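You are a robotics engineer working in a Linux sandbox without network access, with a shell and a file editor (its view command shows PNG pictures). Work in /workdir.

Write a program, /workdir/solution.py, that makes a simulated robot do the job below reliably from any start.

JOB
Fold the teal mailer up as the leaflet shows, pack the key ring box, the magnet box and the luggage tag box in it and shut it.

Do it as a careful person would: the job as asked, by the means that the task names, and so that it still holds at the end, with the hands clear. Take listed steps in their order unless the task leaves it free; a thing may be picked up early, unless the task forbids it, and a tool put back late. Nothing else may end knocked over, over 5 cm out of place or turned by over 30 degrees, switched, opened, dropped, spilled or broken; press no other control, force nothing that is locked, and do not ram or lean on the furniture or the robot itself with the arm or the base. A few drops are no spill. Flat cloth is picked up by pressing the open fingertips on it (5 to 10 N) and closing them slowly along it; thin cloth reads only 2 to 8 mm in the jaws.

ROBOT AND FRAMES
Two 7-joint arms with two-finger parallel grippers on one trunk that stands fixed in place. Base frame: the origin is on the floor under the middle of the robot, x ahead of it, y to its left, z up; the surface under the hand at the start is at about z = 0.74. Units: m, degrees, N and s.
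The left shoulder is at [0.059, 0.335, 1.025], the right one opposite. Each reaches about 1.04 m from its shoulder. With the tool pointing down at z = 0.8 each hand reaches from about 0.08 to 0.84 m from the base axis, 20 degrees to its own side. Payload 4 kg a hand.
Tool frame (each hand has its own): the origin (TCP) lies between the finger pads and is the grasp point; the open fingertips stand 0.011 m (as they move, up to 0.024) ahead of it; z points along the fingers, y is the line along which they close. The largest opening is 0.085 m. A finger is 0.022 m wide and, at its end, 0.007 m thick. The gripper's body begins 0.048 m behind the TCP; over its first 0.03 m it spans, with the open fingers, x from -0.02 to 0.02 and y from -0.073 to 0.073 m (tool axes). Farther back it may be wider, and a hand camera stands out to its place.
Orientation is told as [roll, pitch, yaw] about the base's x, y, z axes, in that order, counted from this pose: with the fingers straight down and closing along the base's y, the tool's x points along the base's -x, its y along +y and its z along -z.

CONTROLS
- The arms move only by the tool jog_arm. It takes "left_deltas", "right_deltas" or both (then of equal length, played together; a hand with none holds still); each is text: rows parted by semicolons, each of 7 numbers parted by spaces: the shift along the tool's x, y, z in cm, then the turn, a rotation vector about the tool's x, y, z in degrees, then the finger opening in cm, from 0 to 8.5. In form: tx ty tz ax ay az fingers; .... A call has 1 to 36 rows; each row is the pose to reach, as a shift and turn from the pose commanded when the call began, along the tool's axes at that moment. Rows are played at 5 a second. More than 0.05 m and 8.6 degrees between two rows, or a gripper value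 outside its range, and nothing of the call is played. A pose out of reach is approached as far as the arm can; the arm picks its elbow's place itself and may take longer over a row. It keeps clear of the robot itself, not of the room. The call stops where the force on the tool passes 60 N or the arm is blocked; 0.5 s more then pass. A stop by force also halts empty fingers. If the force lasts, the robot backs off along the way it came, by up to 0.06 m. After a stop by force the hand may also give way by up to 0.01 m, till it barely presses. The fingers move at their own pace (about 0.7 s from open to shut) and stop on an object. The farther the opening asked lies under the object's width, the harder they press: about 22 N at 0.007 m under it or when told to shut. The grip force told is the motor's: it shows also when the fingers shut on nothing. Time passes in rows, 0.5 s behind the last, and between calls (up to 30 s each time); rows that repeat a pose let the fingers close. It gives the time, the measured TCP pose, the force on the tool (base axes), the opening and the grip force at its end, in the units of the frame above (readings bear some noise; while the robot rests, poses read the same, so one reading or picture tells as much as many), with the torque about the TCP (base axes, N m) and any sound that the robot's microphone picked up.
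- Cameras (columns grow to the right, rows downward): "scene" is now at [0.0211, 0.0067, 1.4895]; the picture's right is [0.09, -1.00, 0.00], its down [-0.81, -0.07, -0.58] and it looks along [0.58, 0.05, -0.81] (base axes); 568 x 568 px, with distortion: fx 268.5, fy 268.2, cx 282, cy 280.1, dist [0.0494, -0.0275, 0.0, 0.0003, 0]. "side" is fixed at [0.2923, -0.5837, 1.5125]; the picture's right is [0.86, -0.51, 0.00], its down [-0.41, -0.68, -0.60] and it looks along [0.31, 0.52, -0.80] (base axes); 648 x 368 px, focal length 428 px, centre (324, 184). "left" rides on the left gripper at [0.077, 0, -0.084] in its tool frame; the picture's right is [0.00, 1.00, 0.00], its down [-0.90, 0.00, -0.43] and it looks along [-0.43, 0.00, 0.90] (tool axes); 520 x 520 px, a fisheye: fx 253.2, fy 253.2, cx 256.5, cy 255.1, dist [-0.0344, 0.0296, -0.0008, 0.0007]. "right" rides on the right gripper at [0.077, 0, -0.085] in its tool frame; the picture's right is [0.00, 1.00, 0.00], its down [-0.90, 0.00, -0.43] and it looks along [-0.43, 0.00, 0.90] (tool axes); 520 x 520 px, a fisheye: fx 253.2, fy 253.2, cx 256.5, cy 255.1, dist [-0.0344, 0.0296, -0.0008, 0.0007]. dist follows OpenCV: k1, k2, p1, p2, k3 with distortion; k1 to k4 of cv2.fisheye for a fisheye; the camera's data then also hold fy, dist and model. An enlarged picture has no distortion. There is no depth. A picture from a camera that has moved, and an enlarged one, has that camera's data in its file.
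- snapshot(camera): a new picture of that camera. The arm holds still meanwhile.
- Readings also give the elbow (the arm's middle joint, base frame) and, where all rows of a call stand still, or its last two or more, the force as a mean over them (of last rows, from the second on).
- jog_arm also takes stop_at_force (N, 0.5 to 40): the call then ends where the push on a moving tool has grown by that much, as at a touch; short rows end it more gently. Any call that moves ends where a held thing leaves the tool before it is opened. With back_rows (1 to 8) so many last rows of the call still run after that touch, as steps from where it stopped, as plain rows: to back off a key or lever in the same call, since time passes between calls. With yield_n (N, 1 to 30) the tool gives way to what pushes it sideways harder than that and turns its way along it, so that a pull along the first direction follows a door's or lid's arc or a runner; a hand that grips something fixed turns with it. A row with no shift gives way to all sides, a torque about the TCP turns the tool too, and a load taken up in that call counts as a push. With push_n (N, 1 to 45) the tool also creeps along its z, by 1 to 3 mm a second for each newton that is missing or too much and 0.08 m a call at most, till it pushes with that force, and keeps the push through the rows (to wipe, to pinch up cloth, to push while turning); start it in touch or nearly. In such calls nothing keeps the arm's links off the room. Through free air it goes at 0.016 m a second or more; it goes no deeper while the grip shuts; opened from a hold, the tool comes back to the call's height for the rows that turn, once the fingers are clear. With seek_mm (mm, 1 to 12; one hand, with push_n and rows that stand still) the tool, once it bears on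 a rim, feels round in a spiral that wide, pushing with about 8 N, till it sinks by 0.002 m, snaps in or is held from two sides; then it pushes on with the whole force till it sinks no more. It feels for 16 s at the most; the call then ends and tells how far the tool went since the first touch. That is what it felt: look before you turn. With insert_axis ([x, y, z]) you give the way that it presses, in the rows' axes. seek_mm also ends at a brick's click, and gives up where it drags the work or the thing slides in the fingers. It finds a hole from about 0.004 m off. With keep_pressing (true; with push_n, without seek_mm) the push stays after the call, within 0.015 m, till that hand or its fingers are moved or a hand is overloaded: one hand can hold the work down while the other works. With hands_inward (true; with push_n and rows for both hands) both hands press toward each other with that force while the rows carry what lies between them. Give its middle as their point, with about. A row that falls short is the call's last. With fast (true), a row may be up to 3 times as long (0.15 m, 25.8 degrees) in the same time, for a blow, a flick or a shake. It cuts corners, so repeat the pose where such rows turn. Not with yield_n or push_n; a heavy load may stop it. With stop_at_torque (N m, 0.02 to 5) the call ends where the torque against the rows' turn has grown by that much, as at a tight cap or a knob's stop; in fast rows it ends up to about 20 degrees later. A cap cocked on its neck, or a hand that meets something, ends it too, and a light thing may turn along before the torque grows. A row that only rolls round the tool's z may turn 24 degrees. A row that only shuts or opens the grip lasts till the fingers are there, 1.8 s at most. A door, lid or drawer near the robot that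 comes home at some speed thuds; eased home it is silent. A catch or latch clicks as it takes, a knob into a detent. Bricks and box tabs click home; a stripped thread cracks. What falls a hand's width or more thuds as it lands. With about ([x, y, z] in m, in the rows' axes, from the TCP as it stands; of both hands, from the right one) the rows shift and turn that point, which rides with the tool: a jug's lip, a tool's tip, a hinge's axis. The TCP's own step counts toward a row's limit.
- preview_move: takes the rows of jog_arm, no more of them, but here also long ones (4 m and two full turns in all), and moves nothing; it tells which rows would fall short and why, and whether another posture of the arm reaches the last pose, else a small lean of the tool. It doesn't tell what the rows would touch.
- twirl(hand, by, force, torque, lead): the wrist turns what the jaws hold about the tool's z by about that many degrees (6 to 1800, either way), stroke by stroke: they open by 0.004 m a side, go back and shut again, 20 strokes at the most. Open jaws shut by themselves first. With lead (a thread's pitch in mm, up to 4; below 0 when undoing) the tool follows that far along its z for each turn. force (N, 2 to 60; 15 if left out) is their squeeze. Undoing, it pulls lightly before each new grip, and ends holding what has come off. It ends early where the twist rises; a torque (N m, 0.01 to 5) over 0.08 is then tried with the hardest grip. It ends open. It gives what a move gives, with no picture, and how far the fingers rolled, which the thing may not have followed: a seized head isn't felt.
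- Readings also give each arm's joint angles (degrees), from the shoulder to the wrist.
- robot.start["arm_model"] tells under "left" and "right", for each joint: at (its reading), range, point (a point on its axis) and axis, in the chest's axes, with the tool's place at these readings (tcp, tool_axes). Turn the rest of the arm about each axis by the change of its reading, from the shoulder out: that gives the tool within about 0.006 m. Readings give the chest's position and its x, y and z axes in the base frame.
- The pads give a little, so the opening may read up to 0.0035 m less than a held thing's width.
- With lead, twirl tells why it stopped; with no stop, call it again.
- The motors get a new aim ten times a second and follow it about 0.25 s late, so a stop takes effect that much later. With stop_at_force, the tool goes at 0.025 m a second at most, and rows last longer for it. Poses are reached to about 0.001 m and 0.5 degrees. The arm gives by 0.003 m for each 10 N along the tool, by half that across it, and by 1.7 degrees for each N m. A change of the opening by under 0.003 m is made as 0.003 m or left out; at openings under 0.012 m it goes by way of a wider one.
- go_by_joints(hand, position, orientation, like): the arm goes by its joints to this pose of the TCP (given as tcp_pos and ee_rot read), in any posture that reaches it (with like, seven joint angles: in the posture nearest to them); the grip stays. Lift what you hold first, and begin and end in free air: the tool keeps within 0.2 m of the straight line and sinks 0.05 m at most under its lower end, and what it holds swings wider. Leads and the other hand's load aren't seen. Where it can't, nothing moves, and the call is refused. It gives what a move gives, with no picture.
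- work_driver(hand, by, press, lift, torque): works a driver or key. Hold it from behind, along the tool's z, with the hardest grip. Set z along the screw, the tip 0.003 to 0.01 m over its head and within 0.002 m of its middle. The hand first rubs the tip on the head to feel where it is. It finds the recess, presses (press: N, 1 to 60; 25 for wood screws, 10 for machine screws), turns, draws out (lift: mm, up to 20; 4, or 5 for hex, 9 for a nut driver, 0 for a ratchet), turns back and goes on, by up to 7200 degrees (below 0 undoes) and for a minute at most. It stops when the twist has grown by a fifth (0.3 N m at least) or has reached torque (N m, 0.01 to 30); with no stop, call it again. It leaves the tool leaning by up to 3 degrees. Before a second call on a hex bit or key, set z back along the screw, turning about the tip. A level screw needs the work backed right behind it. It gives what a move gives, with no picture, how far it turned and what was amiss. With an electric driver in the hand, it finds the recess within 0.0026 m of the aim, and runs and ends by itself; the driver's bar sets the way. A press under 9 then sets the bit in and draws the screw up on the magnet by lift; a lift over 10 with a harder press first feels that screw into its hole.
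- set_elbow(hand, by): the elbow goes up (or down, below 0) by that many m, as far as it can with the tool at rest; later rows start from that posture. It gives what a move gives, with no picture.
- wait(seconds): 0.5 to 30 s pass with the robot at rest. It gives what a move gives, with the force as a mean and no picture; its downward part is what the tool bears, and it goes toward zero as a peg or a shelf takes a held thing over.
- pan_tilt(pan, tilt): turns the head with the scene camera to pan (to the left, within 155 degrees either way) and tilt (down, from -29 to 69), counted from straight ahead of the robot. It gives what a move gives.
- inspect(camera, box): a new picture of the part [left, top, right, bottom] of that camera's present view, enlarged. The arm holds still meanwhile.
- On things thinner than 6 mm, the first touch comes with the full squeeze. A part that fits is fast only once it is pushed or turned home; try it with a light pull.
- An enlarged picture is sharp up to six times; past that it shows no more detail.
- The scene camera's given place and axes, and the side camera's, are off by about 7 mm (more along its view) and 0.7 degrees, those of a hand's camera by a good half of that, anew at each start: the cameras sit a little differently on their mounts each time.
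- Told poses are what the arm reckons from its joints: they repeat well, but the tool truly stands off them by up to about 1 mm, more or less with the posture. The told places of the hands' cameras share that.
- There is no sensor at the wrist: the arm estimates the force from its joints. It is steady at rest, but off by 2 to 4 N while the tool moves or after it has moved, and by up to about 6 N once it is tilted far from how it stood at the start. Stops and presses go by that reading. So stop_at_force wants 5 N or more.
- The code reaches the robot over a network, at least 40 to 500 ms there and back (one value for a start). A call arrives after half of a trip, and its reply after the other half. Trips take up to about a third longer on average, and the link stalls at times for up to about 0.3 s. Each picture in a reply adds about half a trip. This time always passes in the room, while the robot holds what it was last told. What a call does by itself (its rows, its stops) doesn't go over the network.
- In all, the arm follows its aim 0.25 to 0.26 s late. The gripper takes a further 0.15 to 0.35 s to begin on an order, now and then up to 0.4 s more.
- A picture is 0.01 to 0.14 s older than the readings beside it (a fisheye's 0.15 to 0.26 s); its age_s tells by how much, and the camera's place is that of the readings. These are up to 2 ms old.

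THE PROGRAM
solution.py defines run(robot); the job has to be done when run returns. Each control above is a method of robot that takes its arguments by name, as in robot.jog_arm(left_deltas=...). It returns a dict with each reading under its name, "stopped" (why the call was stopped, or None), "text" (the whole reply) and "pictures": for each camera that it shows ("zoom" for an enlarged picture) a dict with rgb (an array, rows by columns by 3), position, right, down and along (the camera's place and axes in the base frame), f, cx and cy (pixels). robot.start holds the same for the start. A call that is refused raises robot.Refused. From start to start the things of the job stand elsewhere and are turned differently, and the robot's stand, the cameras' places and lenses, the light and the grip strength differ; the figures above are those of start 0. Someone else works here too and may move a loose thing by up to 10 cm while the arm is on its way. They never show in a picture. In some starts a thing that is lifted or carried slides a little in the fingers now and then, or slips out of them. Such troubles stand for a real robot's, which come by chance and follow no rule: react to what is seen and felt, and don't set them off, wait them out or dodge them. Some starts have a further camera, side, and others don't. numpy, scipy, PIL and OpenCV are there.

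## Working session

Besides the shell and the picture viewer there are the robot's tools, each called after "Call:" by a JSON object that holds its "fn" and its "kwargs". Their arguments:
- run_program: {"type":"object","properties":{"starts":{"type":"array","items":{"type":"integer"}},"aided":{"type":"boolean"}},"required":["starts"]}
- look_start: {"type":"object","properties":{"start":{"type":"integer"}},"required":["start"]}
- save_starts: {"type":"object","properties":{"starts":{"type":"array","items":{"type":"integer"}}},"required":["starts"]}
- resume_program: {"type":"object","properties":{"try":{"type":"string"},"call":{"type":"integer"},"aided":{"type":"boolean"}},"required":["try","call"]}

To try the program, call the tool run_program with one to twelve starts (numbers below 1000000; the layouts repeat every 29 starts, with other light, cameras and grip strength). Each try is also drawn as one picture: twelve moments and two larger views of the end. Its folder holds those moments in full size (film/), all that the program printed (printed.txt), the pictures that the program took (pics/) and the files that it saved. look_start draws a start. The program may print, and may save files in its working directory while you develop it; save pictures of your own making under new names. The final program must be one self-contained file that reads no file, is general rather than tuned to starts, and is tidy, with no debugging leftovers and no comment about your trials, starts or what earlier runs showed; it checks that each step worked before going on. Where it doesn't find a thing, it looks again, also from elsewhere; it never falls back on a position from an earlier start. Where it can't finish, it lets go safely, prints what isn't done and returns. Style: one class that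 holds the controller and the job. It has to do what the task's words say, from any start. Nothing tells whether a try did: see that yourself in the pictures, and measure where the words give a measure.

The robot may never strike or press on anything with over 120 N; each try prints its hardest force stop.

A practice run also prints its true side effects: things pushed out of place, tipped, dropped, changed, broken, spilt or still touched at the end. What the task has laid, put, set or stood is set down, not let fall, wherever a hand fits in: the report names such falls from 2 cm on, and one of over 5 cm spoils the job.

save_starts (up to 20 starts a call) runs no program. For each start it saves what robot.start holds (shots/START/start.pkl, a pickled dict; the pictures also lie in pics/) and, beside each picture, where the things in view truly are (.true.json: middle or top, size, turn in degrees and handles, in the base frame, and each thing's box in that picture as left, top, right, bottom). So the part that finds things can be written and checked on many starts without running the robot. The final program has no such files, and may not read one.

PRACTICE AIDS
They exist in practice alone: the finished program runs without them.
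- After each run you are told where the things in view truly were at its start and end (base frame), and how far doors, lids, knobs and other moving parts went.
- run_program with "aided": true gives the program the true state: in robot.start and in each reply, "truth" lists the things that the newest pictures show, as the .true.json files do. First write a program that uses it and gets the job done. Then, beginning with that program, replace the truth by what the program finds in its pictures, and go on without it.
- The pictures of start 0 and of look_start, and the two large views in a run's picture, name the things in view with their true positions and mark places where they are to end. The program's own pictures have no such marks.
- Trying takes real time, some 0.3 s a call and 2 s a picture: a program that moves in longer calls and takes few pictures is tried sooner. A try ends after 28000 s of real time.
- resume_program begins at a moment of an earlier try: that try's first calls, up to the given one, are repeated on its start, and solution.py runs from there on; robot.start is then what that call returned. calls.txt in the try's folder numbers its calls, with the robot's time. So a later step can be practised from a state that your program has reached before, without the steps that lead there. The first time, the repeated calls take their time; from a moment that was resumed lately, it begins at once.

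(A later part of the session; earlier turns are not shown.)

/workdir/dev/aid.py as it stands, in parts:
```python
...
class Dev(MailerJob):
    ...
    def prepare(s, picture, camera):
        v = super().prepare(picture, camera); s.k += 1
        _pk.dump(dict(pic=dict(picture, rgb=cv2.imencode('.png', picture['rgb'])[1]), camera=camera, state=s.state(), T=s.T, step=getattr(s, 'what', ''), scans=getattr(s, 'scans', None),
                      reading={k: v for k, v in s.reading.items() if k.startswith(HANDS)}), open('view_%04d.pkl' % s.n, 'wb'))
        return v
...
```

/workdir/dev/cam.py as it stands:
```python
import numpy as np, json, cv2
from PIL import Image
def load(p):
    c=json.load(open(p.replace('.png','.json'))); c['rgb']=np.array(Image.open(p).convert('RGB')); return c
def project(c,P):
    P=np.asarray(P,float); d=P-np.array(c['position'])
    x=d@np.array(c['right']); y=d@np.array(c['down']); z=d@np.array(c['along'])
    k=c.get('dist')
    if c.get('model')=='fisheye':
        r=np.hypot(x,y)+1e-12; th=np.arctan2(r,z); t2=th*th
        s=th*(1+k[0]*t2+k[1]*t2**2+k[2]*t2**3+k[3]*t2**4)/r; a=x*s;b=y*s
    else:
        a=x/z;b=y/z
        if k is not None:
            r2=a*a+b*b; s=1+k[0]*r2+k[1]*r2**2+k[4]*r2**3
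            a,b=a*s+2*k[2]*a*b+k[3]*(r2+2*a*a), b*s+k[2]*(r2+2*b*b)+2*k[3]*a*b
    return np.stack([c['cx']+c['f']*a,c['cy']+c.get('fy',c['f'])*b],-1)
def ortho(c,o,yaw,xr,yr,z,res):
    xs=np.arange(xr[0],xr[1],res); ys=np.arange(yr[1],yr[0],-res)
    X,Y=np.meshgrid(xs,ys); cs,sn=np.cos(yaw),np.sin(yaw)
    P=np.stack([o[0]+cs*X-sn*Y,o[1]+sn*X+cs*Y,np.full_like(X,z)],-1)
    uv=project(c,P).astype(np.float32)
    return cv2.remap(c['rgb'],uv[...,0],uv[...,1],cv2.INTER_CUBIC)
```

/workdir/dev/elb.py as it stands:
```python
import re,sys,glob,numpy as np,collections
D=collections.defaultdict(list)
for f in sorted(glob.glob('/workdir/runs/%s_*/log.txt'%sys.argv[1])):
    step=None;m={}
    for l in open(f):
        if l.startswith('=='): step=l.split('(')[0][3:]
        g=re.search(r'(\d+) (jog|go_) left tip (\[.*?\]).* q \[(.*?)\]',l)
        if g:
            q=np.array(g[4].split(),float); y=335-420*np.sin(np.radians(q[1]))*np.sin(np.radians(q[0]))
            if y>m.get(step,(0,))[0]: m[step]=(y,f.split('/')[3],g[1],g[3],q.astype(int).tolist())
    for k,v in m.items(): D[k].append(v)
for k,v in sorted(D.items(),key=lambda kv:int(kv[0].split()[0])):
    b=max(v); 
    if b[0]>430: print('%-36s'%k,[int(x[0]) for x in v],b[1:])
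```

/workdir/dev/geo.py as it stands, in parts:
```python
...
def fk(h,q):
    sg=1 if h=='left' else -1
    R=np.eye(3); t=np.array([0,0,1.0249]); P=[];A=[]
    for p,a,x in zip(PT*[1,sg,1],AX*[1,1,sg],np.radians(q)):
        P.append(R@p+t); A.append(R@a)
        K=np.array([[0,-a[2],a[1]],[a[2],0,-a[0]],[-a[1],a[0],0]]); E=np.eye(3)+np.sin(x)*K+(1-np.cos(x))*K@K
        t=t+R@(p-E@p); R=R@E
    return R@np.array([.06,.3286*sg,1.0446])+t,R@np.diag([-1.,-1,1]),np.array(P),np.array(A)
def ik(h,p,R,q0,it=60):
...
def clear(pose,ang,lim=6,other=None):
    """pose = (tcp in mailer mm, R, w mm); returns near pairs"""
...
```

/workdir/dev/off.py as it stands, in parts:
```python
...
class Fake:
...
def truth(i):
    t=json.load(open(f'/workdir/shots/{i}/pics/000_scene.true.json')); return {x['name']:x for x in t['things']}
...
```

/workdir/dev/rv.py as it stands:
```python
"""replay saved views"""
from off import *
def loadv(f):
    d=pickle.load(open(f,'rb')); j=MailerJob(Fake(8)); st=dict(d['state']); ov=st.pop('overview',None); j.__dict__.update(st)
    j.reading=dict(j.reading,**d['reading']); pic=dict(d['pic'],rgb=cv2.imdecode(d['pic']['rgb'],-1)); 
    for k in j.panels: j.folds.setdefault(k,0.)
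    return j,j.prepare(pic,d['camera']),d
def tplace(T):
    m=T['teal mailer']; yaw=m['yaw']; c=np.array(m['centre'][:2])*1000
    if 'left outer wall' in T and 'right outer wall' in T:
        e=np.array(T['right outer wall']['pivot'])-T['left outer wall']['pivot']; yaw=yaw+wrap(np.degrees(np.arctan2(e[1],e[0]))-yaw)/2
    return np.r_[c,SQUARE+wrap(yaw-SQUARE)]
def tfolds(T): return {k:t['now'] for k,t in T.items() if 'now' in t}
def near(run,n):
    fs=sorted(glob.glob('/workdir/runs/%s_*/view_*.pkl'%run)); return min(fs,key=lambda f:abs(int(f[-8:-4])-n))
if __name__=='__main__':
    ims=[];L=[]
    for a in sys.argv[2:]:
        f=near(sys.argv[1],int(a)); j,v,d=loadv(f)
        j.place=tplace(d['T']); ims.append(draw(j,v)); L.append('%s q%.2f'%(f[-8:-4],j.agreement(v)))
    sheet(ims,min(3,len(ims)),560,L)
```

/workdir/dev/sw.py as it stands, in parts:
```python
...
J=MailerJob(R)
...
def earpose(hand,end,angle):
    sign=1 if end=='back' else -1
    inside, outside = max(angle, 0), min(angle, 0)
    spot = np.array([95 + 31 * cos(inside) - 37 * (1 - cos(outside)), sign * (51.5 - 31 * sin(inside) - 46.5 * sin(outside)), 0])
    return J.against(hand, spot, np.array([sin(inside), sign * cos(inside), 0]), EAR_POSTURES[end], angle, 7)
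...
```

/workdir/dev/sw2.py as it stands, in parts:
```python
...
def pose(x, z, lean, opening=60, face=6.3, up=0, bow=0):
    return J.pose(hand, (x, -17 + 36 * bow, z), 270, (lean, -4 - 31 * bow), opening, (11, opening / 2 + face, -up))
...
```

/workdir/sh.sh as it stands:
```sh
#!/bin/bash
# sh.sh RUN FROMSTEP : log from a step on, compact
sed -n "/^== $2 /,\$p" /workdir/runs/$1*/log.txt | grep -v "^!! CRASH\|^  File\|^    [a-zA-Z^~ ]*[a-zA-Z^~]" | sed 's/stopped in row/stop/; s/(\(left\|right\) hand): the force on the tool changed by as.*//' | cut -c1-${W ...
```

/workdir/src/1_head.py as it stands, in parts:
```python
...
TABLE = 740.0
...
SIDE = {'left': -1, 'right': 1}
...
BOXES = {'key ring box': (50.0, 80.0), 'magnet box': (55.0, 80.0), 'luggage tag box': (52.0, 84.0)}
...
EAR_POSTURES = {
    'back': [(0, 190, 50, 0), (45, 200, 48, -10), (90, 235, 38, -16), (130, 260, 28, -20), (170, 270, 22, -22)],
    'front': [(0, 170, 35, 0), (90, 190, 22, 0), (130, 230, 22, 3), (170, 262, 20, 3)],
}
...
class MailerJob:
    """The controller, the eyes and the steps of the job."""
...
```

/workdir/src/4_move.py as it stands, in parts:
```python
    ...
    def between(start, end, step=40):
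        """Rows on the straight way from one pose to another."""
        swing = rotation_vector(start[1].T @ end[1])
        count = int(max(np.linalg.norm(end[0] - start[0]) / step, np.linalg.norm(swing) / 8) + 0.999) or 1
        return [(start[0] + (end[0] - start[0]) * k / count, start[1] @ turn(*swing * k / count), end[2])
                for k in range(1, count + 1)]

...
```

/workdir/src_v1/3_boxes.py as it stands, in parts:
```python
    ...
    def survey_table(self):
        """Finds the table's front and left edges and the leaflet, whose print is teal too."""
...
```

```bash
cd /workdir && W=220 ./sh.sh 051_start9 20 | head -56; cd dev && python3 rv.py 051_start9 345 372 187
```

```text
== 20 roll the right side wall in (call 318)
 look 319 x1 [493. -50. -89.] err [2.3 0.  0.5] q 0.98 {} tilt 0 | bw=90 fw=83 lbe=86 lfe=89 low=38 lw=8 l=2 rbe=85 rfe=88 row=84 rw=3
 look 320 x1 [493. -50. -89.] err [2.3 0.  0.5] q 0.97 {} tilt 0 | bw=90 fw=83 lbe=86 lfe=89 low=38 lw=8 l=2 rbe=85 rfe=88 row=84 rw=3
   321 jog right tip [135.5  -5.6 108.9] F [-3.7 -1.6  0.7] w 60.4 q [-34  46 -61 107  31  41 144]  
   322 jog right tip [78.5 30.  64.6] F [-4.  -0.3  0.9] w 60.8 q [ 37  36  20 133  26 -29 130]  
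   323 jog left tip [-25.9 -11.1  96. ] F [1.2 0.9 1. ] w 0.0 q [ 16  42 -36  92  29  44 117]  
   324 jog left tip [-190.5  -39.5  169.5] F [ 2.7 -0.1  0.6] w 0.0 q [-12  26 -40 104   6  50 111]  
   325 jog left tip [-190.7  -40.   236.4] F [ 2.1 -0.6 -0.1] w 0.0 q [-14  21 -42  97   3  61 112]  
   326 go_ left tip [-393.5 -135.3  315.4] F [ 0.3 -0.1 -1.1] w 0.0 q [-29  -2 -25 102  -1  80  94]  
   327 jog right tip [92.7 28.  23.2] F [-4.3  1.   8.4] w 12.0 q [ 58  44  34 130  11 -19 132]  
   328 jog right tip [93.7 28.3 22.8] F [-3.7  1.2  7.8] w 9.2 q [ 58  45  35 130  11 -20 132]  
   329 jog right tip [93.8 28.4 22.4] F [-9.2 -1.4 31.3] w 9.2 q [ 59  45  35 131  10 -21 132]  
   330 jog right tip [93.9 26.4 12.4] F [-5.9  1.2 10.7] w 10.4 q [ 57  46  34 130  11 -21 132]  click
   331 jog right tip [93.8 26.  11.1] F [-10.6  -2.2  39.2] w 10.4 q [ 56  46  33 130  12 -20 132]  
   332 jog right tip [92.6 25.9 11.8] F [-8.7 -2.5 38.6] w 30.4 q [ 57  46  33 130  12 -20 132]  
   333 jog right tip [92.8 24.8 84.6] F [-1.6 -0.9 -2.3] w 30.4 q [ 61  34  38 129  14  -8 133]  
   334 jog right tip [190.9 -40.  170.2] F [-2.4  0.2  1.2] w 30.4 q [ 26  21  18 104  -8  57 137]  
   335 jog right tip [191.  -39.8 236.5] F [-2.3 -1.4 -0.7] w 30.4 q [ 26  16  18  96  -6  68 135]  
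   336 go_ right tip [ 286.2 -152.8  317. ] F [-2.1  0.2  1.1] w 30.4 q [-14  -2 -10 102  -1  80  93]  
== 21 roll the left side wall in (call 336)
 look 337 x1 [495. -50. -88.] err [ 2.2 -0.6  0.2] q 0.95 {} tilt 0 | bw=88 fw=89 lbe=85 lfe=89 low=38 lw=8 rbe=89 rfe=89 riw=85 row=90 rwt=94 rw=3
   338 jog right tip [150.2 -40.3 169.3] F [-4.3 -0.7 -0.2] w 0.0 q [ -8  23 -21 104  -6  53 134]  
   339 jog right tip [ 26.4  -8.3 108.6] F [-3.3 -0.4 -1.7] w 0.0 q [  8  33 -26 102  13  39 144]  
 look 340 x1 [495. -50. -88.] err [ 2.5 -0.1  0.4] q 0.95 {} tilt 0 | bw=88 fw=89 lbe=85 lfe=89 low=38 lw=8 rbe=89 rfe=89 riw=85 row=90 rwt=94 rw=3
   341 jog right tip [27.6 -9.1 10. ] F [-3.4 -0.7 -0.6] w 0.0 q [ 13  43 -20 106  16  24 142]  
   342 jog right tip [27.4 -7.9  4.5] F [-4.7 -0.8  3. ] w 0.0 q [ 13  44 -19 106  17  23 141] stop 6 
   343 jog right tip [27.5 -8.   3.3] F [-10.2  -5.3  29.1] w 0.0 q [ 13  44 -19 106  17  23 141]  
 look 344 x1 [495. -50. -88.] err [2.5 0.1 0.3] q 0.97 {} tilt 0 | bw=88 fw=89 lbe=85 lfe=89 low=38 lw=8 rbe=89 rfe=89 riw=85 row=90 rwt=94 rw=3
 look 345 x1 [495. -50. -88.] err [2.4 0.1 0.3] q 0.97 {} tilt 0 | bw=88 fw=89 lbe=85 lfe=89 low=38 lw=8 rbe=89 rfe=89 riw=85 row=90 rwt=94 rw=3
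   346 jog left tip [-283.    -6.9  148.4] F [ 0.9 -0.6  2. ] w 60.8 q [-33  30 -44 109   2  42 171]  
   347 jog left tip [-215.5   -6.4   79.1] F [1.8 0.3 1.5] w 60.8 q [-23  41 -46 112  21  29 148]  
   348 jog left tip [-135.5   -6.2  111.6] F [2.5 1.1 3.7] w 63.3 q [-12  38 -46 107  19  32 139]  
   349 jog left tip [-84.2  20.4  90.3] F [0.9 2.4 9.3] w 66.4 q [ 40  31   8 119  32  -2 110]  
   350 jog left tip [-86.5  25.6  77.3] F [-7.8  9.6 24.7] w 72.4 q [ 62  38  31 124  22 -12 112]  
   351 jog right tip [27.4 -8.9 64.7] F [-3.9 -0.4  0.1] w 0.0 q [ 10  37 -24 104  16  32 142] stop 3 (left hand): the held thing left the tool; the comman 
   352 jog right tip [ 27.6  -7.8 112.3] F [-2.1 -1.3  1. ] w 0.0 q [  7  33 -27 101  14  39 143]  
   353 jog right tip [189.5 -40.2 170.3] F [-2.7  1.3 -1. ] w 0.0 q [-16  23 -24 104  -5  54 140]  
   354 jog right tip [190.4 -39.9 236.2] F [-3.7  1.3 -0.5] w 0.0 q [-17  18 -25  97  -6  65 139]  
   355 go_ right tip [ 284.4 -158.9  315.5] F [-3.1 -0.6  0.1] w 0.0 q [-22  -2 -19 102  -1  80  93]  
   356 jog left tip [-85.3  26.6  24.9] F [-0.7  1.6  1.5] w 30.4 q [ 74  48  38 116  17   0 110]  
   357 jog left tip [-95.6  26.3  19.8] F [-0.8  1.6  0.9] w 10.0 q [ 73  49  38 118  17  -2 110]  
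   358 jog left tip [-95.5  26.2  20.6] F [-0.9  2.   0.5] w 0.0 q [ 73  49  38 118  17  -2 110]  
   359 jog left tip [-95.1  26.3   6. ] F [-7.3  5.1 31.2] w 0.0 q [ 74  52  39 118  16  -5 108]  
   360 jog left tip [-91.6  26.7   5.7] F [-7.8  0.9 28.8] w 10.4 q [ 74  52  39 118  16  -5 108]  
   361 jog left tip [-91.8  26.8   5.6] F [-9.5  3.6 39.6] w 10.8 q [ 74  52  39 118  16  -5 108]  
   362 jog left tip [-92.8  26.6   6. ] F [-10.    4.   41.3] w 2.4 q [ 74  52  39 118  16  -6 108]  
   363 jog left tip [-92.8  26.5   6. ] F [-10.7   5.5  43.9] w 2.4 q [ 74  52  39 118  16  -6 108]  
   364 jog left tip [-86.2  29.1   3.2] F [-2.5 -1.5 32.8] w 34.4 q [ 74  52  39 117  16  -6 108]  
   365 jog left tip [-95.   27.2  43.3] F [-1.1 -0.3 -0.1] w 30.0 q [ 73  45  38 117  20   1 109] stop 3 (left hand): the held thing left the tool; the comman 
   366 jog left tip [-93.6  25.6  96.8] F [0.8 1.6 0.5] w 30.0 q [ 75  38  39 117  22   8 110]  
   367 jog left tip [-189.3  -39.5  170.3] F [ 1.  -0.4 -0.5] w 30.0 q [ 40  24  19  99  -9  58 121]  
   368 jog left tip [-189.4  -39.8  236.8] F [-0.3  0.1  0.1] w 30.0 q [ 40  20  19  92  -7  69 119]  
   369 go_ left tip [-395.7 -131.2  316. ] F [ 0.4 -0.4  0.5] w 30.0 q [-24  -2 -21 102  -1  80  94]  
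!! TROUBLE 369 roll the left side wall in | the left tab did not click
 look 372 x3 [ 457. -228. -107.] err [ 3.3 -0.6  1.3] q 0.90 {} tilt 0 | bw=89 fw=89 lbe=85 lfe=88 liw=-35 low=31 lwt=51 lw=9 rbe=89 rfe=89 riw=85 row=90 rwt=94 rw=3
   373 jog right tip [ 24.8 -52.5 108.5] F [-2.8 -2.1  1.7] w 44.8 q [ -1  23 -20 118  12  42  48]  Traceback (most recent call last):
  File "/workdir/dev/rv.py", line 19, in <module>
    f=near(sys.argv[1],int(a)); j,v,d=loadv(f)
  File "/workdir/dev/rv.py", line 15, in near
    fs=sorted(glob.glob('/workdir/runs/%s_*/view_*.pkl'%run)); return min(fs,key=lambda f:abs(int(f[-8:-4])-n))
                                                                      ~~~^^^^^^^^^^^^^^^^^^^^^^^^^^^^^^^^^^^^^^
ValueError: min() iterable argument is empty
```

View /workdir/m.png

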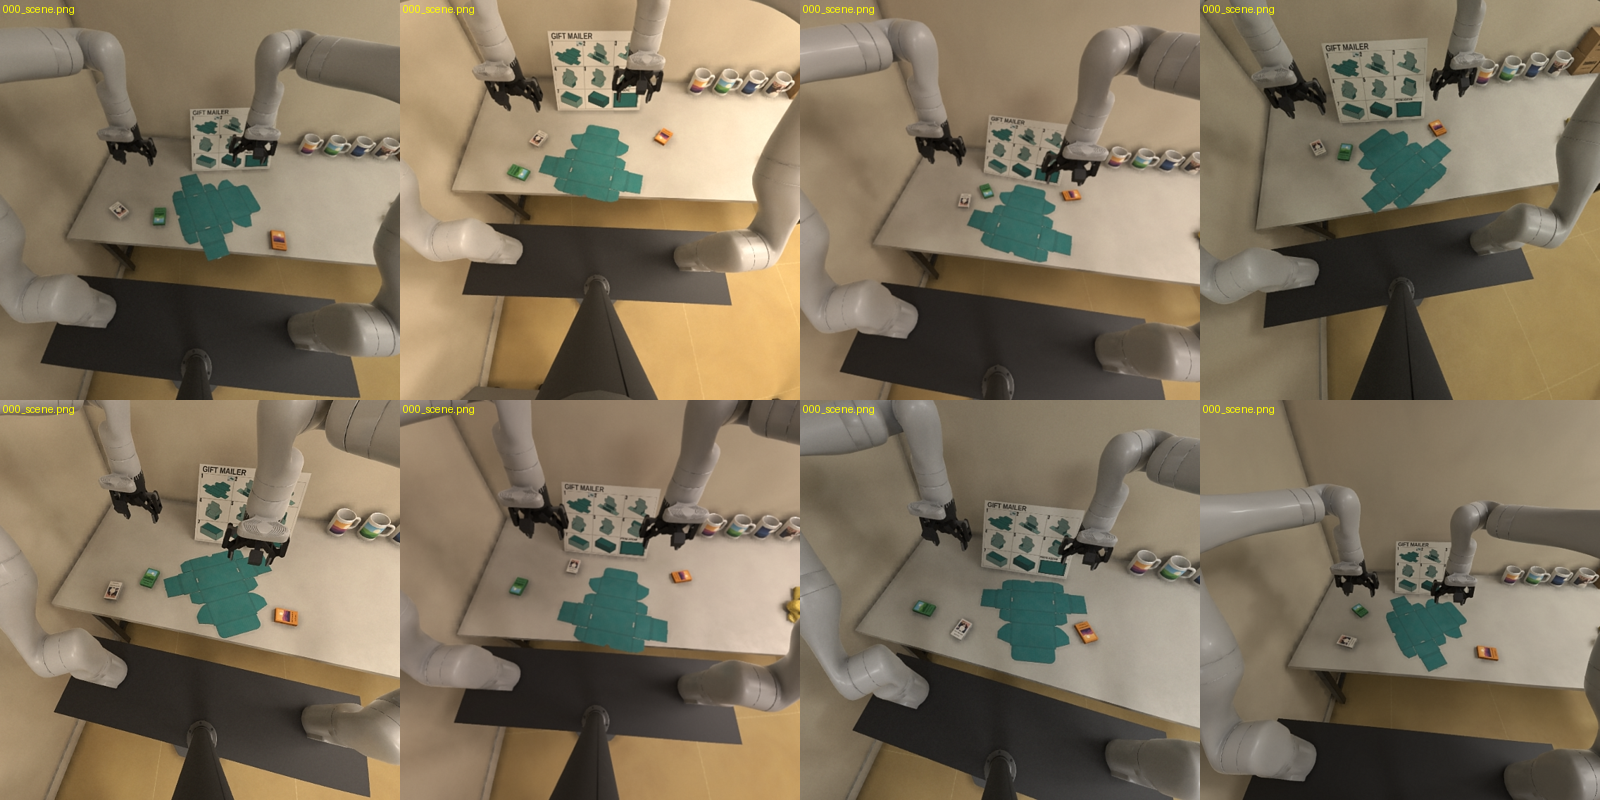

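```bash
cd /workdir/dev && sed -i "s#runs/%s_\*/view#runs/%s*/view#" rv.py && python3 rv.py 051_start9 345 372 187
```

```text
(no output)
```

View /workdir/m.png

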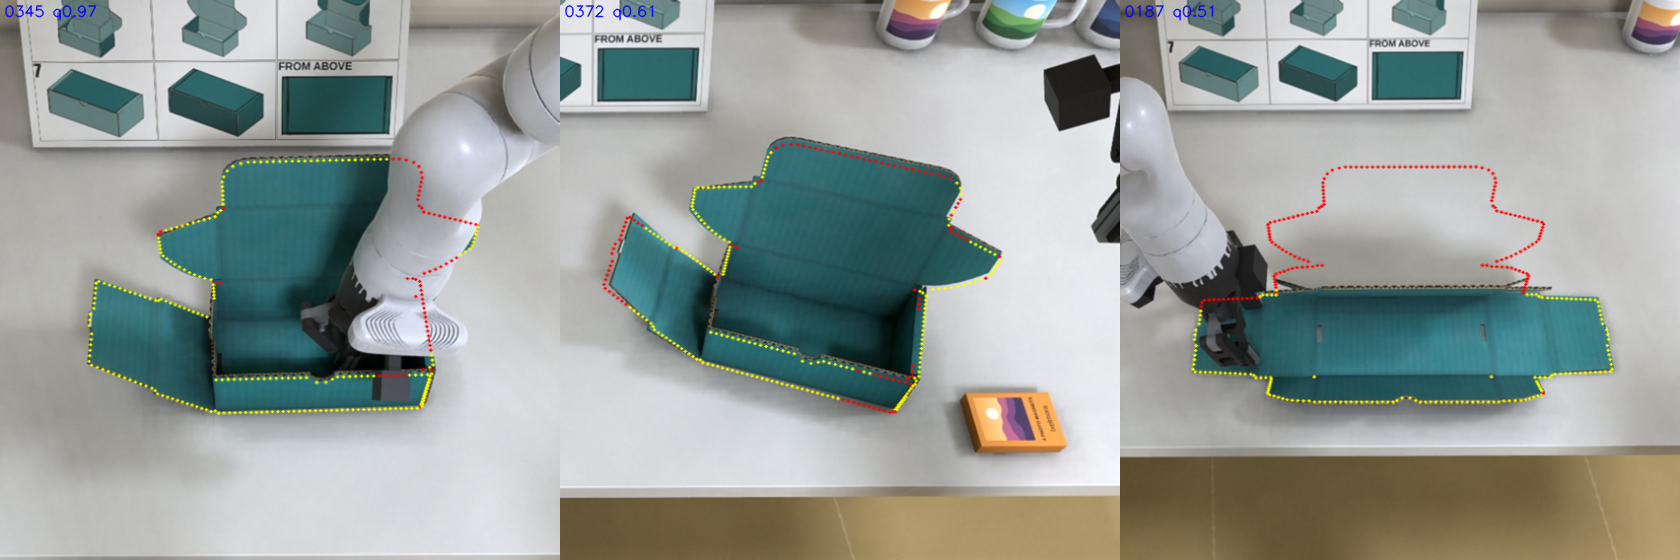

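```bash
cd /workdir && for d in runs/051_*; do echo $d $(grep " table" $d/log.txt | cut -c1-28); for s in 11 12 14 16 20 21; do sed -n "/^== $s /,\$p" $d/log.txt | grep -m1 "look\|VISION" | sed "s/.*| /  $s: /" | grep -o "  [0-9]*:\|bw=[-0-9]*\|[lr]w=[-0-9]*\| l=[-0-9]*" | tr '\n' ' '; done; echo; done
cat > dev/c1.py <<'E'
from sw import *
from geo import clear
J.place=np.array([0,0,0.]); 
def loc(p): return (p[0]-[0,0,TABLE],p[1],p[2])
if __name__=='__main__':
  for x,lean,cam in ((166,15,0),(175,25,0),(180,20,0),(166,30,0)):
    p=loc(J.pose('left',(x,0,3),cam,(lean,0),64))
    print(x,lean,[ (a,{k:v for k,v in clear(p,{'bw':a},25).items() if k.endswith('lw')}) for a in (100,110,120,130,145,160)])
  for bw in (78,84,90):
    print('bw',bw)
    for a in range(-60,171,15):
        print('  ',a,{k:v for k,v in clear(loc(earpose('right','back',a)),{'bw':bw,'fw':88},12).items() if k.endswith(('lw',':l','bw'))})
E
cd dev && python3 c1.py
```

```text
runs/051_start0 == 0 survey the table (call table 296.0 746.0 584.0 {'s
  11: bw=122 lw=3   12: bw=90   14: bw=80   16: bw=79   20: bw=91   21: bw=90 
runs/051_start1 == 0 survey the table (call table 294.0 744.0 632.0 {'s
  11: bw=92  l=2   12: bw=92  l=2   14: bw=82   16: bw=82   20: bw=82   21: bw=89 
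runs/051_start10 == 0 survey the table (call table 202.0 652.0 582.0 {'s
  11: bw=92  l=2   12: bw=92  l=2   14: bw=81   16: bw=82   20: bw=82   21: bw=89 
runs/051_start3 == 0 survey the table (call table 296.0 746.0 582.0 {'s
  11: bw=118 lw=3  l=2   12: bw=91   14: bw=80   16: bw=80   20: bw=92   21: bw=89 
runs/051_start4 == 0 survey the table (call table 294.0 744.0 584.0 {'s
  11: bw=91  l=2   12: bw=90  l=2   14: bw=80   16: bw=80   20: bw=91  l=2   21: bw=90 
runs/051_start5 == 0 survey the table (call table 246.0 696.0 536.0 {'s
  11: bw=119 lw=3  l=2   12: bw=92   14: bw=80 
runs/051_start7 == 0 survey the table (call table 248.0 698.0 684.0 {'s
  11: bw=91  l=2   12: bw=90   14: bw=81   16: bw=80   20: bw=92   21: bw=91 
runs/051_start9 == 0 survey the table (call table 292.0 742.0 682.0 {'s
  11: bw=118 lw=3  l=2   12: bw=89 lw=5   14: bw=80 lw=5 rw=3   16: bw=80 lw=8 rw=3   20: bw=90 lw=8  l=2 rw=3   21: bw=88 lw=8 rw=3 
166 15 [(100, {'block:llw': 12.9}), (110, {'block:llw': -1.8, 'base:llw': 19.4}), (120, {'block:llw': -0.3, 'base:llw': 24.6}), (130, {'block:llw': 22.4}), (145, {'lnk:llw': 21.0}), (160, {'pad:llw': 24.0, 'sup:llw': 24.9, 'lnk:llw': 20.6, 'fol:llw': 22.9, 'cpl:llw': 24.7})]
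175 25 [(100, {}), (110, {}), (120, {}), (130, {}), (145, {}), (160, {})]
180 20 [(100, {}), (110, {'block:llw': 21.8}), (120, {'block:llw': 21.9}), (130, {}), (145, {}), (160, {})]
166 30 [(100, {}), (110, {}), (120, {}), (130, {}), (145, {}), (160, {})]
bw 78
   -60 {}
   -45 {}
   -30 {}
   -15 {}
   0 {}
   15 {}
   30 {}
   45 {}
   60 {}
   75 {}
   90 {}
   105 {}
   120 {}
   135 {}
   150 {}
   165 {'pad:bw': 10.6}
bw 84
   -60 {}
   -45 {}
   -30 {}
   -15 {}
   0 {}
   15 {}
   30 {}
   45 {}
   60 {}
   75 {}
   90 {}
   105 {}
   120 {}
   135 {}
   150 {}
   165 {'pad:bw': 9.3}
bw 90
   -60 {}
   -45 {}
   -30 {}
   -15 {}
   0 {}
   15 {}
   30 {}
   45 {}
   60 {'cpl:rlw': 8.8}
   75 {'cpl:rlw': 4.9, 'drv:rlw': 5.5}
   90 {'cpl:rlw': 11.1}
   105 {}
   120 {}
   135 {'block:rlw': 12.0}
   150 {'block:rlw': 10.7}
   165 {'pad:bw': 8.1, 'block:rlw': 5.8}
```

```bash
cd /workdir/dev && cat > c2.py <<'E'
from c1 import *
import sw
def run(tab,show=True):
    EAR_POSTURES['back']=tab; out=[]
    for a in range(-60,171,15):
        p=loc(earpose('right','back',a)); d={}
        for bw in (78,86,92,97):
            for k,v in clear(p,{'bw':bw,'fw':88,'rbe':a,'rfe':-22},22).items():
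                if k.endswith('rbe') or k in('table',) or k.split(':')[0] in('pad','sup') and k.split(':')[1] in('floor','row'): continue
                if v<d.get(k,(99,))[0]: d[k]=(v,bw)
        print('  ',a,{k:v for k,v in d.items() if v[0]<16})
run([(0, 190, 50, 0), (45, 200, 48, -10), (90, 235, 38, -16), (130, 260, 28, -20), (170, 270, 22, -22)])
print()
run([(0, 190, 52, 0), (45, 195, 54, -10), (90, 225, 46, -20), (130, 255, 30, -26), (170, 270, 20, -28)])
E
python3 c2.py
```

```text
   -60 {'cam:rlw': (12.5, 78)}
   -45 {}
   -30 {}
   -15 {}
   0 {}
   15 {}
   30 {}
   45 {}
   60 {'cpl:rlw': (9.3, 92), 'drv:rlw': (14.3, 86)}
   75 {'cpl:rlw': (-4.0, 97), 'drv:rlw': (-2.8, 97)}
   90 {'cpl:rlw': (-2.2, 97), 'fol:rlw': (14.3, 97), 'drv:rlw': (1.1, 97), 'palm:rlw': (13.3, 97)}
   105 {'fol:rlw': (13.4, 97), 'cpl:rlw': (8.4, 97), 'drv:rlw': (13.1, 97)}
   120 {'block:rlw': (5.2, 97)}
   135 {'pad:bw': (15.5, 97), 'block:rlw': (-2.0, 97)}
   150 {'pad:bw': (12.2, 97), 'block:rlw': (-3.7, 97), 'lnk:bw': (14.5, 97), 'lnk:l': (15.1, 97)}
   165 {'pad:bw': (6.2, 97), 'sup:bw': (10.8, 97), 'lnk:bw': (9.4, 97), 'lnk:l': (10.3, 97), 'block:l': (12.7, 97), 'block:rlw': (-7.5, 97), 'fol:bw': (13.7, 97), 'cpl:bw': (15.9, 97), 'fol:l': (14.9, 97), 'cpl:l': (15.5, 97), 'lnk:rlw': (12.2, 97), 'base:rlw': (12.2, 97)}

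   -60 {'cam:rlw': (13.5, 78)}
   -45 {}
   -30 {}
   -15 {}
   0 {}
   15 {}
   30 {}
   45 {}
   60 {}
   75 {'cpl:rlw': (6.7, 97), 'drv:rlw': (11.4, 97)}
   90 {'fol:row': (15.3, 78), 'cpl:row': (15.5, 78), 'fol:rwt': (15.3, 78), 'cpl:rlw': (5.0, 97), 'drv:rlw': (5.6, 97)}
   105 {'cpl:rlw': (10.4, 97), 'drv:rlw': (14.9, 97)}
   120 {'pad:bw': (15.5, 97)}
   135 {'pad:bw': (14.9, 97), 'block:rlw': (8.0, 97)}
   150 {'pad:bw': (11.8, 97), 'block:rlw': (6.5, 97)}
   165 {'pad:bw': (5.9, 97), 'sup:bw': (11.0, 97), 'lnk:bw': (13.0, 97), 'lnk:l': (13.7, 97), 'block:l': (12.1, 97), 'block:rlw': (2.7, 97)}
```

```bash
cd /workdir/dev && cat > c3.py <<'E'
from sw import *
from geo import ik, clear
EAR_POSTURES['back']=[(0, 190, 52, 0), (45, 195, 54, -10), (90, 225, 46, -20), (130, 255, 30, -26), (170, 270, 20, -28)]
def follow(poses,q0,h='left'):
    q=np.array(q0,float); cur=None; out=[]
    for p in poses:
        for r in (J.between(cur,p) if cur else [p]): q,e=ik(h,r[0]/1000,r[1],q)
        cur=p; out.append((q.round().astype(int),(1000*fk(h,q)[2][3]).round(),round(1000*e,1)))
    return out
if __name__=='__main__':
  for x in (455,490):
    J.place=np.array([x,-50,-90.])
    for h in ('left','right'):
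      for end in ('back','front'):
        sign=1 if end=='back' else -1
        rows=[earpose(h,end,a) for a in np.linspace(-60,166,9)]
        place,axes,_=rows[0]
        P=[J.pose(h,(220,70,100),195,(27,-35))]+[(place+J.axes@[SIDE[h]*x_,10*sign,z],axes,0) for x_,z in ((70,110),(40,30))]+rows+[rows[5],J.pose(h,(170,0,40),200,(40,0)),J.pose(h,(260,-20,90),190,(30,0))]
        print(x,h,end)
        for o in follow(P,[5,31,0,135,42,-35,55],h): print('   ',*o)
E
python3 c3.py | head -70; grep -A28 "^== 15 " ../runs/051_start0/log.txt | grep "jog left\|elbow" | cut -c1-150;  grep -A28 "^== 13 " ../runs/051_start0/log.txt | grep "jog right" | cut -c1-150
```

```text
455 left back
    [  4  31   0 137  44 -35  55] [ 275.  322. 1387.] 0.0
    [-13  48 -11  91 128 -61 -40] [ 363.  408. 1306.] 0.1
    [-11  57 -13  92 124 -52 -32] [ 405.  404. 1254.] 0.0
    [ -8  60 -15  94 120 -46 -29] [ 421.  389. 1234.] 0.0
    [-10  60 -16  97 119 -45 -26] [ 415.  401. 1239.] 0.0
    [-12  59 -17 102 118 -44 -22] [ 409.  411. 1245.] 0.0
    [-19  59 -24 110 108 -35  -4] [ 400.  451. 1241.] 0.0
    [-25  62 -34 119  87 -24  32] [ 393.  494. 1224.] 0.0
    [-13  56 -24 128  56 -34  76] [ 399.  413. 1260.] 0.0
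    [  9  49 -10 133  36 -41 101] [ 376.  287. 1300.] 0.0
    [ 30  44   2 132  22 -35 117] [ 316.  190. 1329.] 0.0
    [ 43  42  10 128  16 -25 125] [ 272.  141. 1336.] 0.0
    [-19  59 -32 128  49 -28  86] [ 399.  453. 1241.] 0.0
    [-41  70 -69 115  49  28  65] [ 350.  597. 1173.] 0.0
    [-51  58 -74 116  40  41  61] [ 274.  612. 1252.] 0.0
455 left front
    [  4  31   0 137  44 -35  55] [ 275.  322. 1387.] 0.0
    [-13  21 -19 134 126 -36 -57] [ 205.  369. 1418.] 0.0
    [-15  40 -32 137  95 -14 -25] [ 319.  407. 1348.] 0.1
    [ -5  46 -28 134  70 -15  -4] [ 358.  362. 1320.] 0.1
    [-13  48 -35 132  81  -9 -12] [ 363.  405. 1307.] 0.1
    [-12  48 -32 128 103 -12 -33] [ 360.  400. 1311.] 0.0
    [ -4  44 -23 124 115 -17 -43] [ 349.  356. 1330.] 0.1
    [  5  42 -15 120 124 -20 -50] [ 338.  310. 1340.] 0.0
    [ 15  41  -8 116 131 -23 -56] [ 326.  267. 1345.] 0.0
    [ 16  42  -8 112 140 -24 -47] [ 329.  256. 1340.] 0.0
    [ 15  43 -13 110 150 -25 -31] [ 337.  260. 1334.] 0.2
    [ 16  43 -16 110 159 -23 -19] [ 337.  256. 1333.] 0.0
    [ 15  41  -8 116 131 -23 -56] [ 326.  267. 1345.] 0.0
    [-18  47 -24 116 130 -30 -23] [ 348.  428. 1316.] 0.1
    [-15  31 -10 118 141 -42 -43] [ 269.  390. 1385.] 0.0
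455 right back
    [-16  31   0 135  68 -38  49] [ 268. -397. 1385.] 0.0
    [-18  49   0  87 129 -74 -34] [ 363. -432. 1299.] 0.0
    [-16  57  -2  89 125 -65 -27] [ 400. -430. 1253.] 0.0
    [-13  60  -4  92 121 -59 -24] [ 413. -416. 1238.] 0.0
    [-15  59  -4  95 121 -59 -21] [ 407. -426. 1243.] 0.0
    [-16  58  -4  99 121 -58 -18] [ 400. -433. 1250.] 0.0
    [-21  57  -8 108 115 -52  -3] [ 386. -462. 1256.] 0.1
    [-26  57 -14 117 105 -44  21] [ 372. -490. 1258.] 0.0
    [-28  55 -20 127  82 -35  63] [ 363. -495. 1266.] 0.1
    [-11  50 -12 135  54 -39 103] [ 373. -399. 1298.] 0.0
    [  9  44  -1 138  35 -40 124] [ 348. -288. 1329.] 0.0
    [ 24  41   6 136  25 -34 133] [ 315. -222. 1342.] 0.0
    [-40  62 -39 127  80 -18  70] [ 338. -575. 1225.] 0.1
    [-23  45 -11 114 132 -44 -14] [ 331. -449. 1324.] 0.1
    [-21  33   0 113 144 -52 -31] [ 270. -417. 1379.] 0.0
455 right front
    [-16  31   0 135  68 -38  49] [ 268. -397. 1385.] 0.0
    [-15  21   4 132 133 -50 -43] [ 204. -373. 1418.] 0.0
    [-15  35  -4 137 113 -35 -24] [ 294. -398. 1368.] 0.0
    [-11  42 -10 136  98 -29 -15] [ 334. -390. 1339.] 0.0
    [-12  42  -8 133 105 -31 -21] [ 333. -394. 1338.] 0.0
    [-11  42  -6 129 111 -33 -27] [ 336. -390. 1337.] 0.0
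    [ -7  41  -4 126 116 -32 -30] [ 332. -370. 1343.] 0.0
    [ -2  40  -3 123 121 -30 -34] [ 328. -343. 1349.] 0.0
    [  5  39   0 121 126 -29 -38] [ 323. -312. 1353.] 0.0
    [  7  39  -3 118 134 -29 -28] [ 326. -304. 1350.] 0.1
    [  5  40  -8 116 142 -28 -11] [ 331. -310. 1346.] 0.2
    [  5  40 -13 117 150 -24   2] [ 330. -311. 1347.] 0.0
    [  5  39   0 121 126 -29 -38] [ 323. -312. 1353.] 0.0
    [-20  44  -7 114 129 -46 -12] [ 335. -434. 1326.] 0.1
    [-18  33   5 113 141 -54 -29] [ 274. -406. 1379.] 0.0
490 left back
    [  1  32  -2 131  48 -31  50] [ 286.  329. 1380.] 0.0
    [-12  51 -10  83 129 -64 -44] [ 380.  404. 1288.] 0.0
    [-10  60 -12  84 126 -56 -37] [ 416.  398. 1239.] 0.0
    [ -7  63 -14  86 123 -50 -35] [ 429.  381. 1220.] 0.0
    [ -9  62 -14  89 123 -49 -32] [ 424.  393. 1227.] 0.0
   232 jog left tip [-26.3 -10.  218.7] F [ 2.  -0.7  0.7] w 0.0 q [ 12  34 -43  83  23  61 123]  
   243 jog left tip [-156.1  116.2   71.5] F [ 1.8 -1.1  0.7] w 0.0 q [-21  60 -32  84 -32  48 126]  
   244 elbow [ 396.9  466.1 1237.2] -> [ 400.9  392.  1263.9]  [-0.3  0.   0.7]
   245 jog left tip [-106.8  105.9   15.5] F [ 1.3 -0.9  0.1] w 0.0 q [ -6  61 -12  87 -57  49 144]  
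   246 jog left tip [-127.1   62.2   15.7] F [ 3.5 -2.5 -0.7] w 0.0 q [-11  58 -16  98 -60  43 154]  
   247 jog left tip [-113.2   22.3   13.3] F [2.3 0.6 0.4] w 0.0 q [-26  64 -51 118 -30  -6 169]  
   248 elbow [ 394.1  500.9 1215. ] -> [ 383.2  375.8 1290.9]  [ 0.7 -0.2  0.4]
   249 jog left tip [-74.1  23.8  13.5] F [2.3 0.1 0.3] w 0.0 q [ 28  42   3 120  48 -19  97]  
   250 jog left tip [-71.   26.   13.3] F [ 1.  -1.2  1.5] w 0.0 q [ 30  42   4 120  48 -19  98]  
   252 jog left tip [-106.    19.5   12.3] F [ 1.6 -2.   0.5] w 0.0 q [ -1  49 -16 121  64 -25  70]  
   253 jog left tip [-169.2   -1.6   40.4] F [ 2.2 -1.   0.9] w 0.0 q [ -7  46  -9 110 122 -41 -19]  
   254 jog left tip [-260.   -21.1   90. ] F [ 0.9 -1.3  0.1] w 0.0 q [ -4  33   4 112 135 -49 -39]  
   255 jog left tip [-259.9  -19.8  238.5] F [ 1.3 -0.9  0.8] w 0.0 q [ -1  19   7 100 145 -69 -57]  
   212 jog right tip [108.  107.5  16.5] F [ 2.7 -1.4  0.4] w 0.0 q [-26  66 -32  84 -28  47 132]  
   213 jog right tip [74.4 25.6 14. ] F [ 0.3 -1.  -0.6] w 0.0 q [ -8  45 -27 125  14 -12 154]  
   214 jog right tip [71.2 27.4 13.9] F [ 0.3 -0.9 -0.7] w 0.0 q [ -5  45 -25 125  13 -13 154]  
   216 jog right tip [169.8  -0.1  39.5] F [ 1.2 -0.6 -1.6] w 0.0 q [-43  58 -48 106   0  35 121]  
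   217 jog right tip [260.1 -20.7  90.1] F [ 0.9  0.7 -1.3] w 0.0 q [-48  44 -44 106  -1  46 112]  
   218 jog right tip [259.6 -20.2 239.3] F [-0.4  1.   0.5] w 0.0 q [-52  30 -49  94  -8  68 110]  
   223 jog right tip [ 106.7 -108.    14.1] F [ 1.  -0.9 -0.6] w 0.0 q [-27  48 -33 129 -46  16 129]  
   224 jog right tip [ 73.3 -25.6  11.5] F [ 1.2  0.3 -0.7] w 0.0 q [ -6  46 -25 108  -8  28 151]  
   225 jog right tip [ 70.6 -28.2  11.2] F [ 2.1  0.3 -0.2] w 0.0 q [ -6  46 -26 108  -6  28 153]  
   227 jog right tip [168.7   0.1  40.4] F [ 1.6 -0.3 -0.8] w 0.0 q [-32  51 -28 106 -28  40 146]  
   228 jog right tip [258.7 -19.1  90.1] F [ 0.7 -0.4 -1.5] w 0.0 q [-33  38 -20 106 -22  50 133]  
   229 jog right tip [259.6 -19.1 239.1] F [ 1.9 -0.8 -1.1] w 0.0 q [-33  24 -19  94 -22  72 124]  
```

```bash
cd /workdir/dev && cat > c4.py <<'E'
from c3 import *
new=EAR_POSTURES['back']
EAR_POSTURES['back']=[(0, 190, 50, 0), (45, 200, 48, -10), (90, 235, 38, -16), (130, 260, 28, -20), (170, 270, 22, -22)]
J.place=np.array([490,-50,-90.])
h='left'; rows=[earpose(h,'back',a) for a in np.linspace(-60,156,37)]
print('check vs log')
for o in follow([rows[23]]+rows[24:]+rows[:19:-1]+[J.pose(h,(170,0,40),200,(40,0)),J.pose(h,(260,-20,90),190,(30,0))],[-4,47,-24,120,40,-20,95])[-3:]: print(*o)
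EAR_POSTURES['back']=new
for x in (455,490):
  J.place=np.array([x,-50,-90.])
  for ey in (320,270,220):
    W=J.pose(h,(220,70,100),195,(27,-35))
    q0,e,c=top(W,np.array([15,31,10,135,42,-35,55.]),y=ey)
    for end in ('back','front'):
        sign=1 if end=='back' else -1
        rows=[earpose(h,end,a) for a in np.linspace(-60,166,19)]
        place,axes,_=rows[0]
        P=[W]+[(place+J.axes@[SIDE[h]*x_,10*sign,z],axes,0) for x_,z in ((70,110),(40,30))]+rows+rows[:9:-1]+[J.pose(h,(170,0,40),200,(40,0)),J.pose(h,(260,-20,90),190,(30,0))]
        O=follow(P,q0,h); Q=np.array([o[0] for o in O]); E=np.array([o[1] for o in O])
        print(x,ey,q0.round(),end,'elbow y',E[:,1].min(),E[:,1].max(),'q',Q.min(0),Q.max(0),'end',Q[-1], max(o[2] for o in O))
E
python3 c4.py
```

```text
check vs log
[-31  68 -53 115  52   3  77] [ 390.  534. 1189.] 0.0
[-39  70 -67 109  41  31  74] [ 360.  584. 1175.] 0.0
[-47  57 -70 110  34  43  68] [ 290.  594. 1258.] 0.0
455 320 [  4.  31.   1. 137.  44. -35.  55.] back elbow y 140.0 484.0 q [-24  31 -34  91  16 -61 -40] [ 43  61  10 137 138 -24 124] end [-11  31  -5 118 138 -43 -40] 0.2
455 320 [  4.  31.   1. 137.  44. -35.  55.] front elbow y 253.0 427.0 q [-17  21 -37 109  44 -42 -58] [ 18  49   1 137 158  -7  55] end [-14  31 -10 118 141 -42 -42] 0.2
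455 270 [ 17.  31.  18. 138.  52. -42.  45.] back elbow y 109.0 362.0 q [ -4  31  -7  92  28 -70 -33] [ 51  59  21 138 130 -28 110] end [  1  31  11 118 130 -49 -32] 0.1
455 270 [ 17.  31.  18. 138.  52. -42.  45.] front elbow y 212.0 345.0 q [ -2  20  -4 110  52 -49 -49] [ 27  43  18 138 141 -27  45] end [  0  31  10 118 131 -49 -32] 0.2
455 220 [ 29.  34.  35. 138.  57. -49.  37.] back elbow y 72.0 299.0 q [  7  33  12  92  39 -78 -29] [ 59  60  35 138 123 -33  96] end [ 14  33  29 119 123 -57 -25] 0.2
455 220 [ 29.  34.  35. 138.  57. -49.  37.] front elbow y 162.0 279.0 q [ 12  21  12 110  57 -57 -44] [ 38  44  35 138 125 -34  37] end [ 14  33  30 119 123 -57 -24] 0.2
490 320 [  4.  32.   1. 131.  50. -32.  48.] back elbow y 148.0 493.0 q [-25  32 -38  83  24 -65 -43] [ 40  63  11 131 139 -19 119] end [ -8  34  -2 111 139 -47 -42] 0.2
490 320 [  4.  32.   1. 131.  50. -32.  48.] front elbow y 241.0 399.0 q [-12  23 -24 103  50 -46 -59] [ 19  47   1 131 158 -17  48] end [ -9  34  -4 111 140 -46 -43] 0.2
490 270 [ 16.  33.  18. 131.  56. -39.  39.] back elbow y 118.0 359.0 q [ -4  33  -7  84  36 -73 -37] [ 47  61  20 131 131 -25 104] end [  3  34  13 112 131 -53 -35] 0.1
490 270 [ 16.  33.  18. 131.  56. -39.  39.] front elbow y 201.0 332.0 q [  1  23  -1 104  56 -53 -51] [ 28  45  18 132 142 -32  39] end [  3  34  13 112 131 -53 -34] 0.2
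490 220 [ 28.  36.  34. 132.  61. -47.  32.] back elbow y 81.0 300.0 q [  6  36  12  84  45 -80 -34] [ 55  62  34 132 124 -31  91] end [ 14  36  30 112 124 -60 -28] 0.2
490 220 [ 28.  36.  34. 132.  61. -47.  32.] front elbow y 155.0 274.0 q [ 13  24  14 104  61 -60 -46] [ 37  46  34 132 128 -39  32] end [ 15  36  30 112 123 -60 -28] 0.2
```

```bash
cd /workdir/dev && cat > c5.py <<'E'
from off import *
for i in range(20):
    j=MailerJob(Fake(i)); j.overview=j.prepare(j.reading['pictures']['scene'],'scene'); j.survey_table()
    T=truth(i); print(i,j.edge,j.left_edge,[ (n[:3],np.round(np.array(T[n]['centre'][:2])*1000).astype(int).tolist()) for n in list(BOXES)+['teal mailer'] if n in T], T['teal mailer']['yaw'] if 'teal mailer' in T else None)
E
python3 c5.py; cd ..; python3 dev/elb.py 051 | cut -c1-260
```

```text
0 294.0 590.0 [('key', [447, 402]), ('mag', [364, -301]), ('lug', [432, 211]), ('tea', [482, 27])] -158.0
1 304.0 652.0 [('key', [577, 301]), ('mag', [615, -296]), ('lug', [392, 361]), ('tea', [402, 45])] -101.0
2 346.0 648.0 [('key', [423, 403]), ('mag', [487, -322]), ('lug', [708, 412]), ('tea', [644, -41])] 87.0
3 300.0 592.0 [('key', [567, 245]), ('mag', [666, -282]), ('lug', [644, 149]), ('tea', [438, -28])] -101.0
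4 284.0 580.0 [('key', [404, 285]), ('mag', [520, -327]), ('lug', [622, 200]), ('tea', [449, -73])] -96.0
5 242.0 526.0 [('key', [595, 284]), ('mag', [616, -290]), ('lug', [553, 162]), ('tea', [399, -108])] -57.0
6 186.0 680.0 [('key', [484, 471]), ('mag', [372, -151]), ('lug', [286, 432]), ('tea', [429, 141])] -45.0
7 244.0 664.0 [('key', [353, 455]), ('mag', [386, -230]), ('lug', [445, 332]), ('tea', [525, 54])] 119.0
8 300.0 718.0 [('key', [623, 255]), ('mag', [521, -246]), ('lug', [626, 408]), ('tea', [459, 48])] -89.0
9 300.0 680.0 [('key', [409, 373]), ('mag', [349, -164]), ('lug', [546, 456]), ('tea', [540, 46])] 1.0
10 194.0 604.0 [('key', [565, 152]), ('mag', [537, -365]), ('lug', [436, 388]), ('tea', [297, -45])] -99.0
11 192.0 542.0 [('key', [431, 217]), ('mag', [317, -347]), ('lug', [281, 147]), ('tea', [461, 21])] -139.0
12 186.0 578.0 [('key', [270, 241]), ('mag', [506, -343]), ('lug', [419, 384]), ('tea', [323, 6])] -105.0
13 198.0 678.0 [('key', [313, 260]), ('mag', [432, -220]), ('lug', [364, 453]), ('tea', [529, 8])] 100.0
14 198.0 798.0 [('key', [413, 448]), ('mag', [288, -256]), ('lug', [535, 386]), ('tea', [436, 109])] 165.0
15 302.0 726.0 [('key', [477, 499]), ('mag', [604, -157]), ('lug', [553, 352]), ('tea', [461, 105])] -75.0
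16 252.0 610.0 [('key', [327, 338]), ('mag', [366, -366]), ('lug', [630, 209]), ('tea', [427, -1])] -110.0
17 348.0 518.0 [('key', [480, 304]), ('mag', [470, -336]), ('lug', [678, 289]), ('tea', [592, -12])] -152.0
18 342.0 762.0 [('key', [457, 474]), ('mag', [513, -183]), ('lug', [648, 447]), ('tea', [445, 181])] -104.0
19 294.0 452.0 [('key', [495, 381]), ('mag', [369, -269]), ('lug', [628, 391]), ('tea', [545, 8])] -27.0
15 fold the left back ear in         [500, 500, 507, 500, 500, 486, 503, 507] ('051_start10', '241', '[-112.9   22.6   13.5]', [-27, 65, -53, 124, -28, -12, 167])
16 fold the left front ear in        [433, 462, 478, 426, 426, 469, 467] ('051_start10', '256', '[-127.2  -64.5   14.3]', [-24, 57, -52, 125, 55, 10, 19])
21 roll the left side wall in        [459, 455, 454, 459, 462, 446, 453] ('051_start4', '385', '[-216.1   -4.9   79.7]', [-26, 44, -50, 110, 24, 33, 149])
22 pack the key ring box             [365, 330, 340, 339, 347, 474] ('051_start7', '446', '[-513.7 -123.2   69.9]', [-52, 25, -32, 136, 36, 16, 165])
26 fold the left wing in             [439, 436, 440, 439, 452, 427] ('051_start4', '501', '[-220.2  -40.3  150.2]', [-30, 34, -53, 107, 10, 46, 159])
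27 fold the flap                     [411, 413, 435, 411, 415, 415] ('051_start10', '459', '[-170.1    0.3  150. ]', [-24, 36, -40, 108, -20, 40, 96])
```

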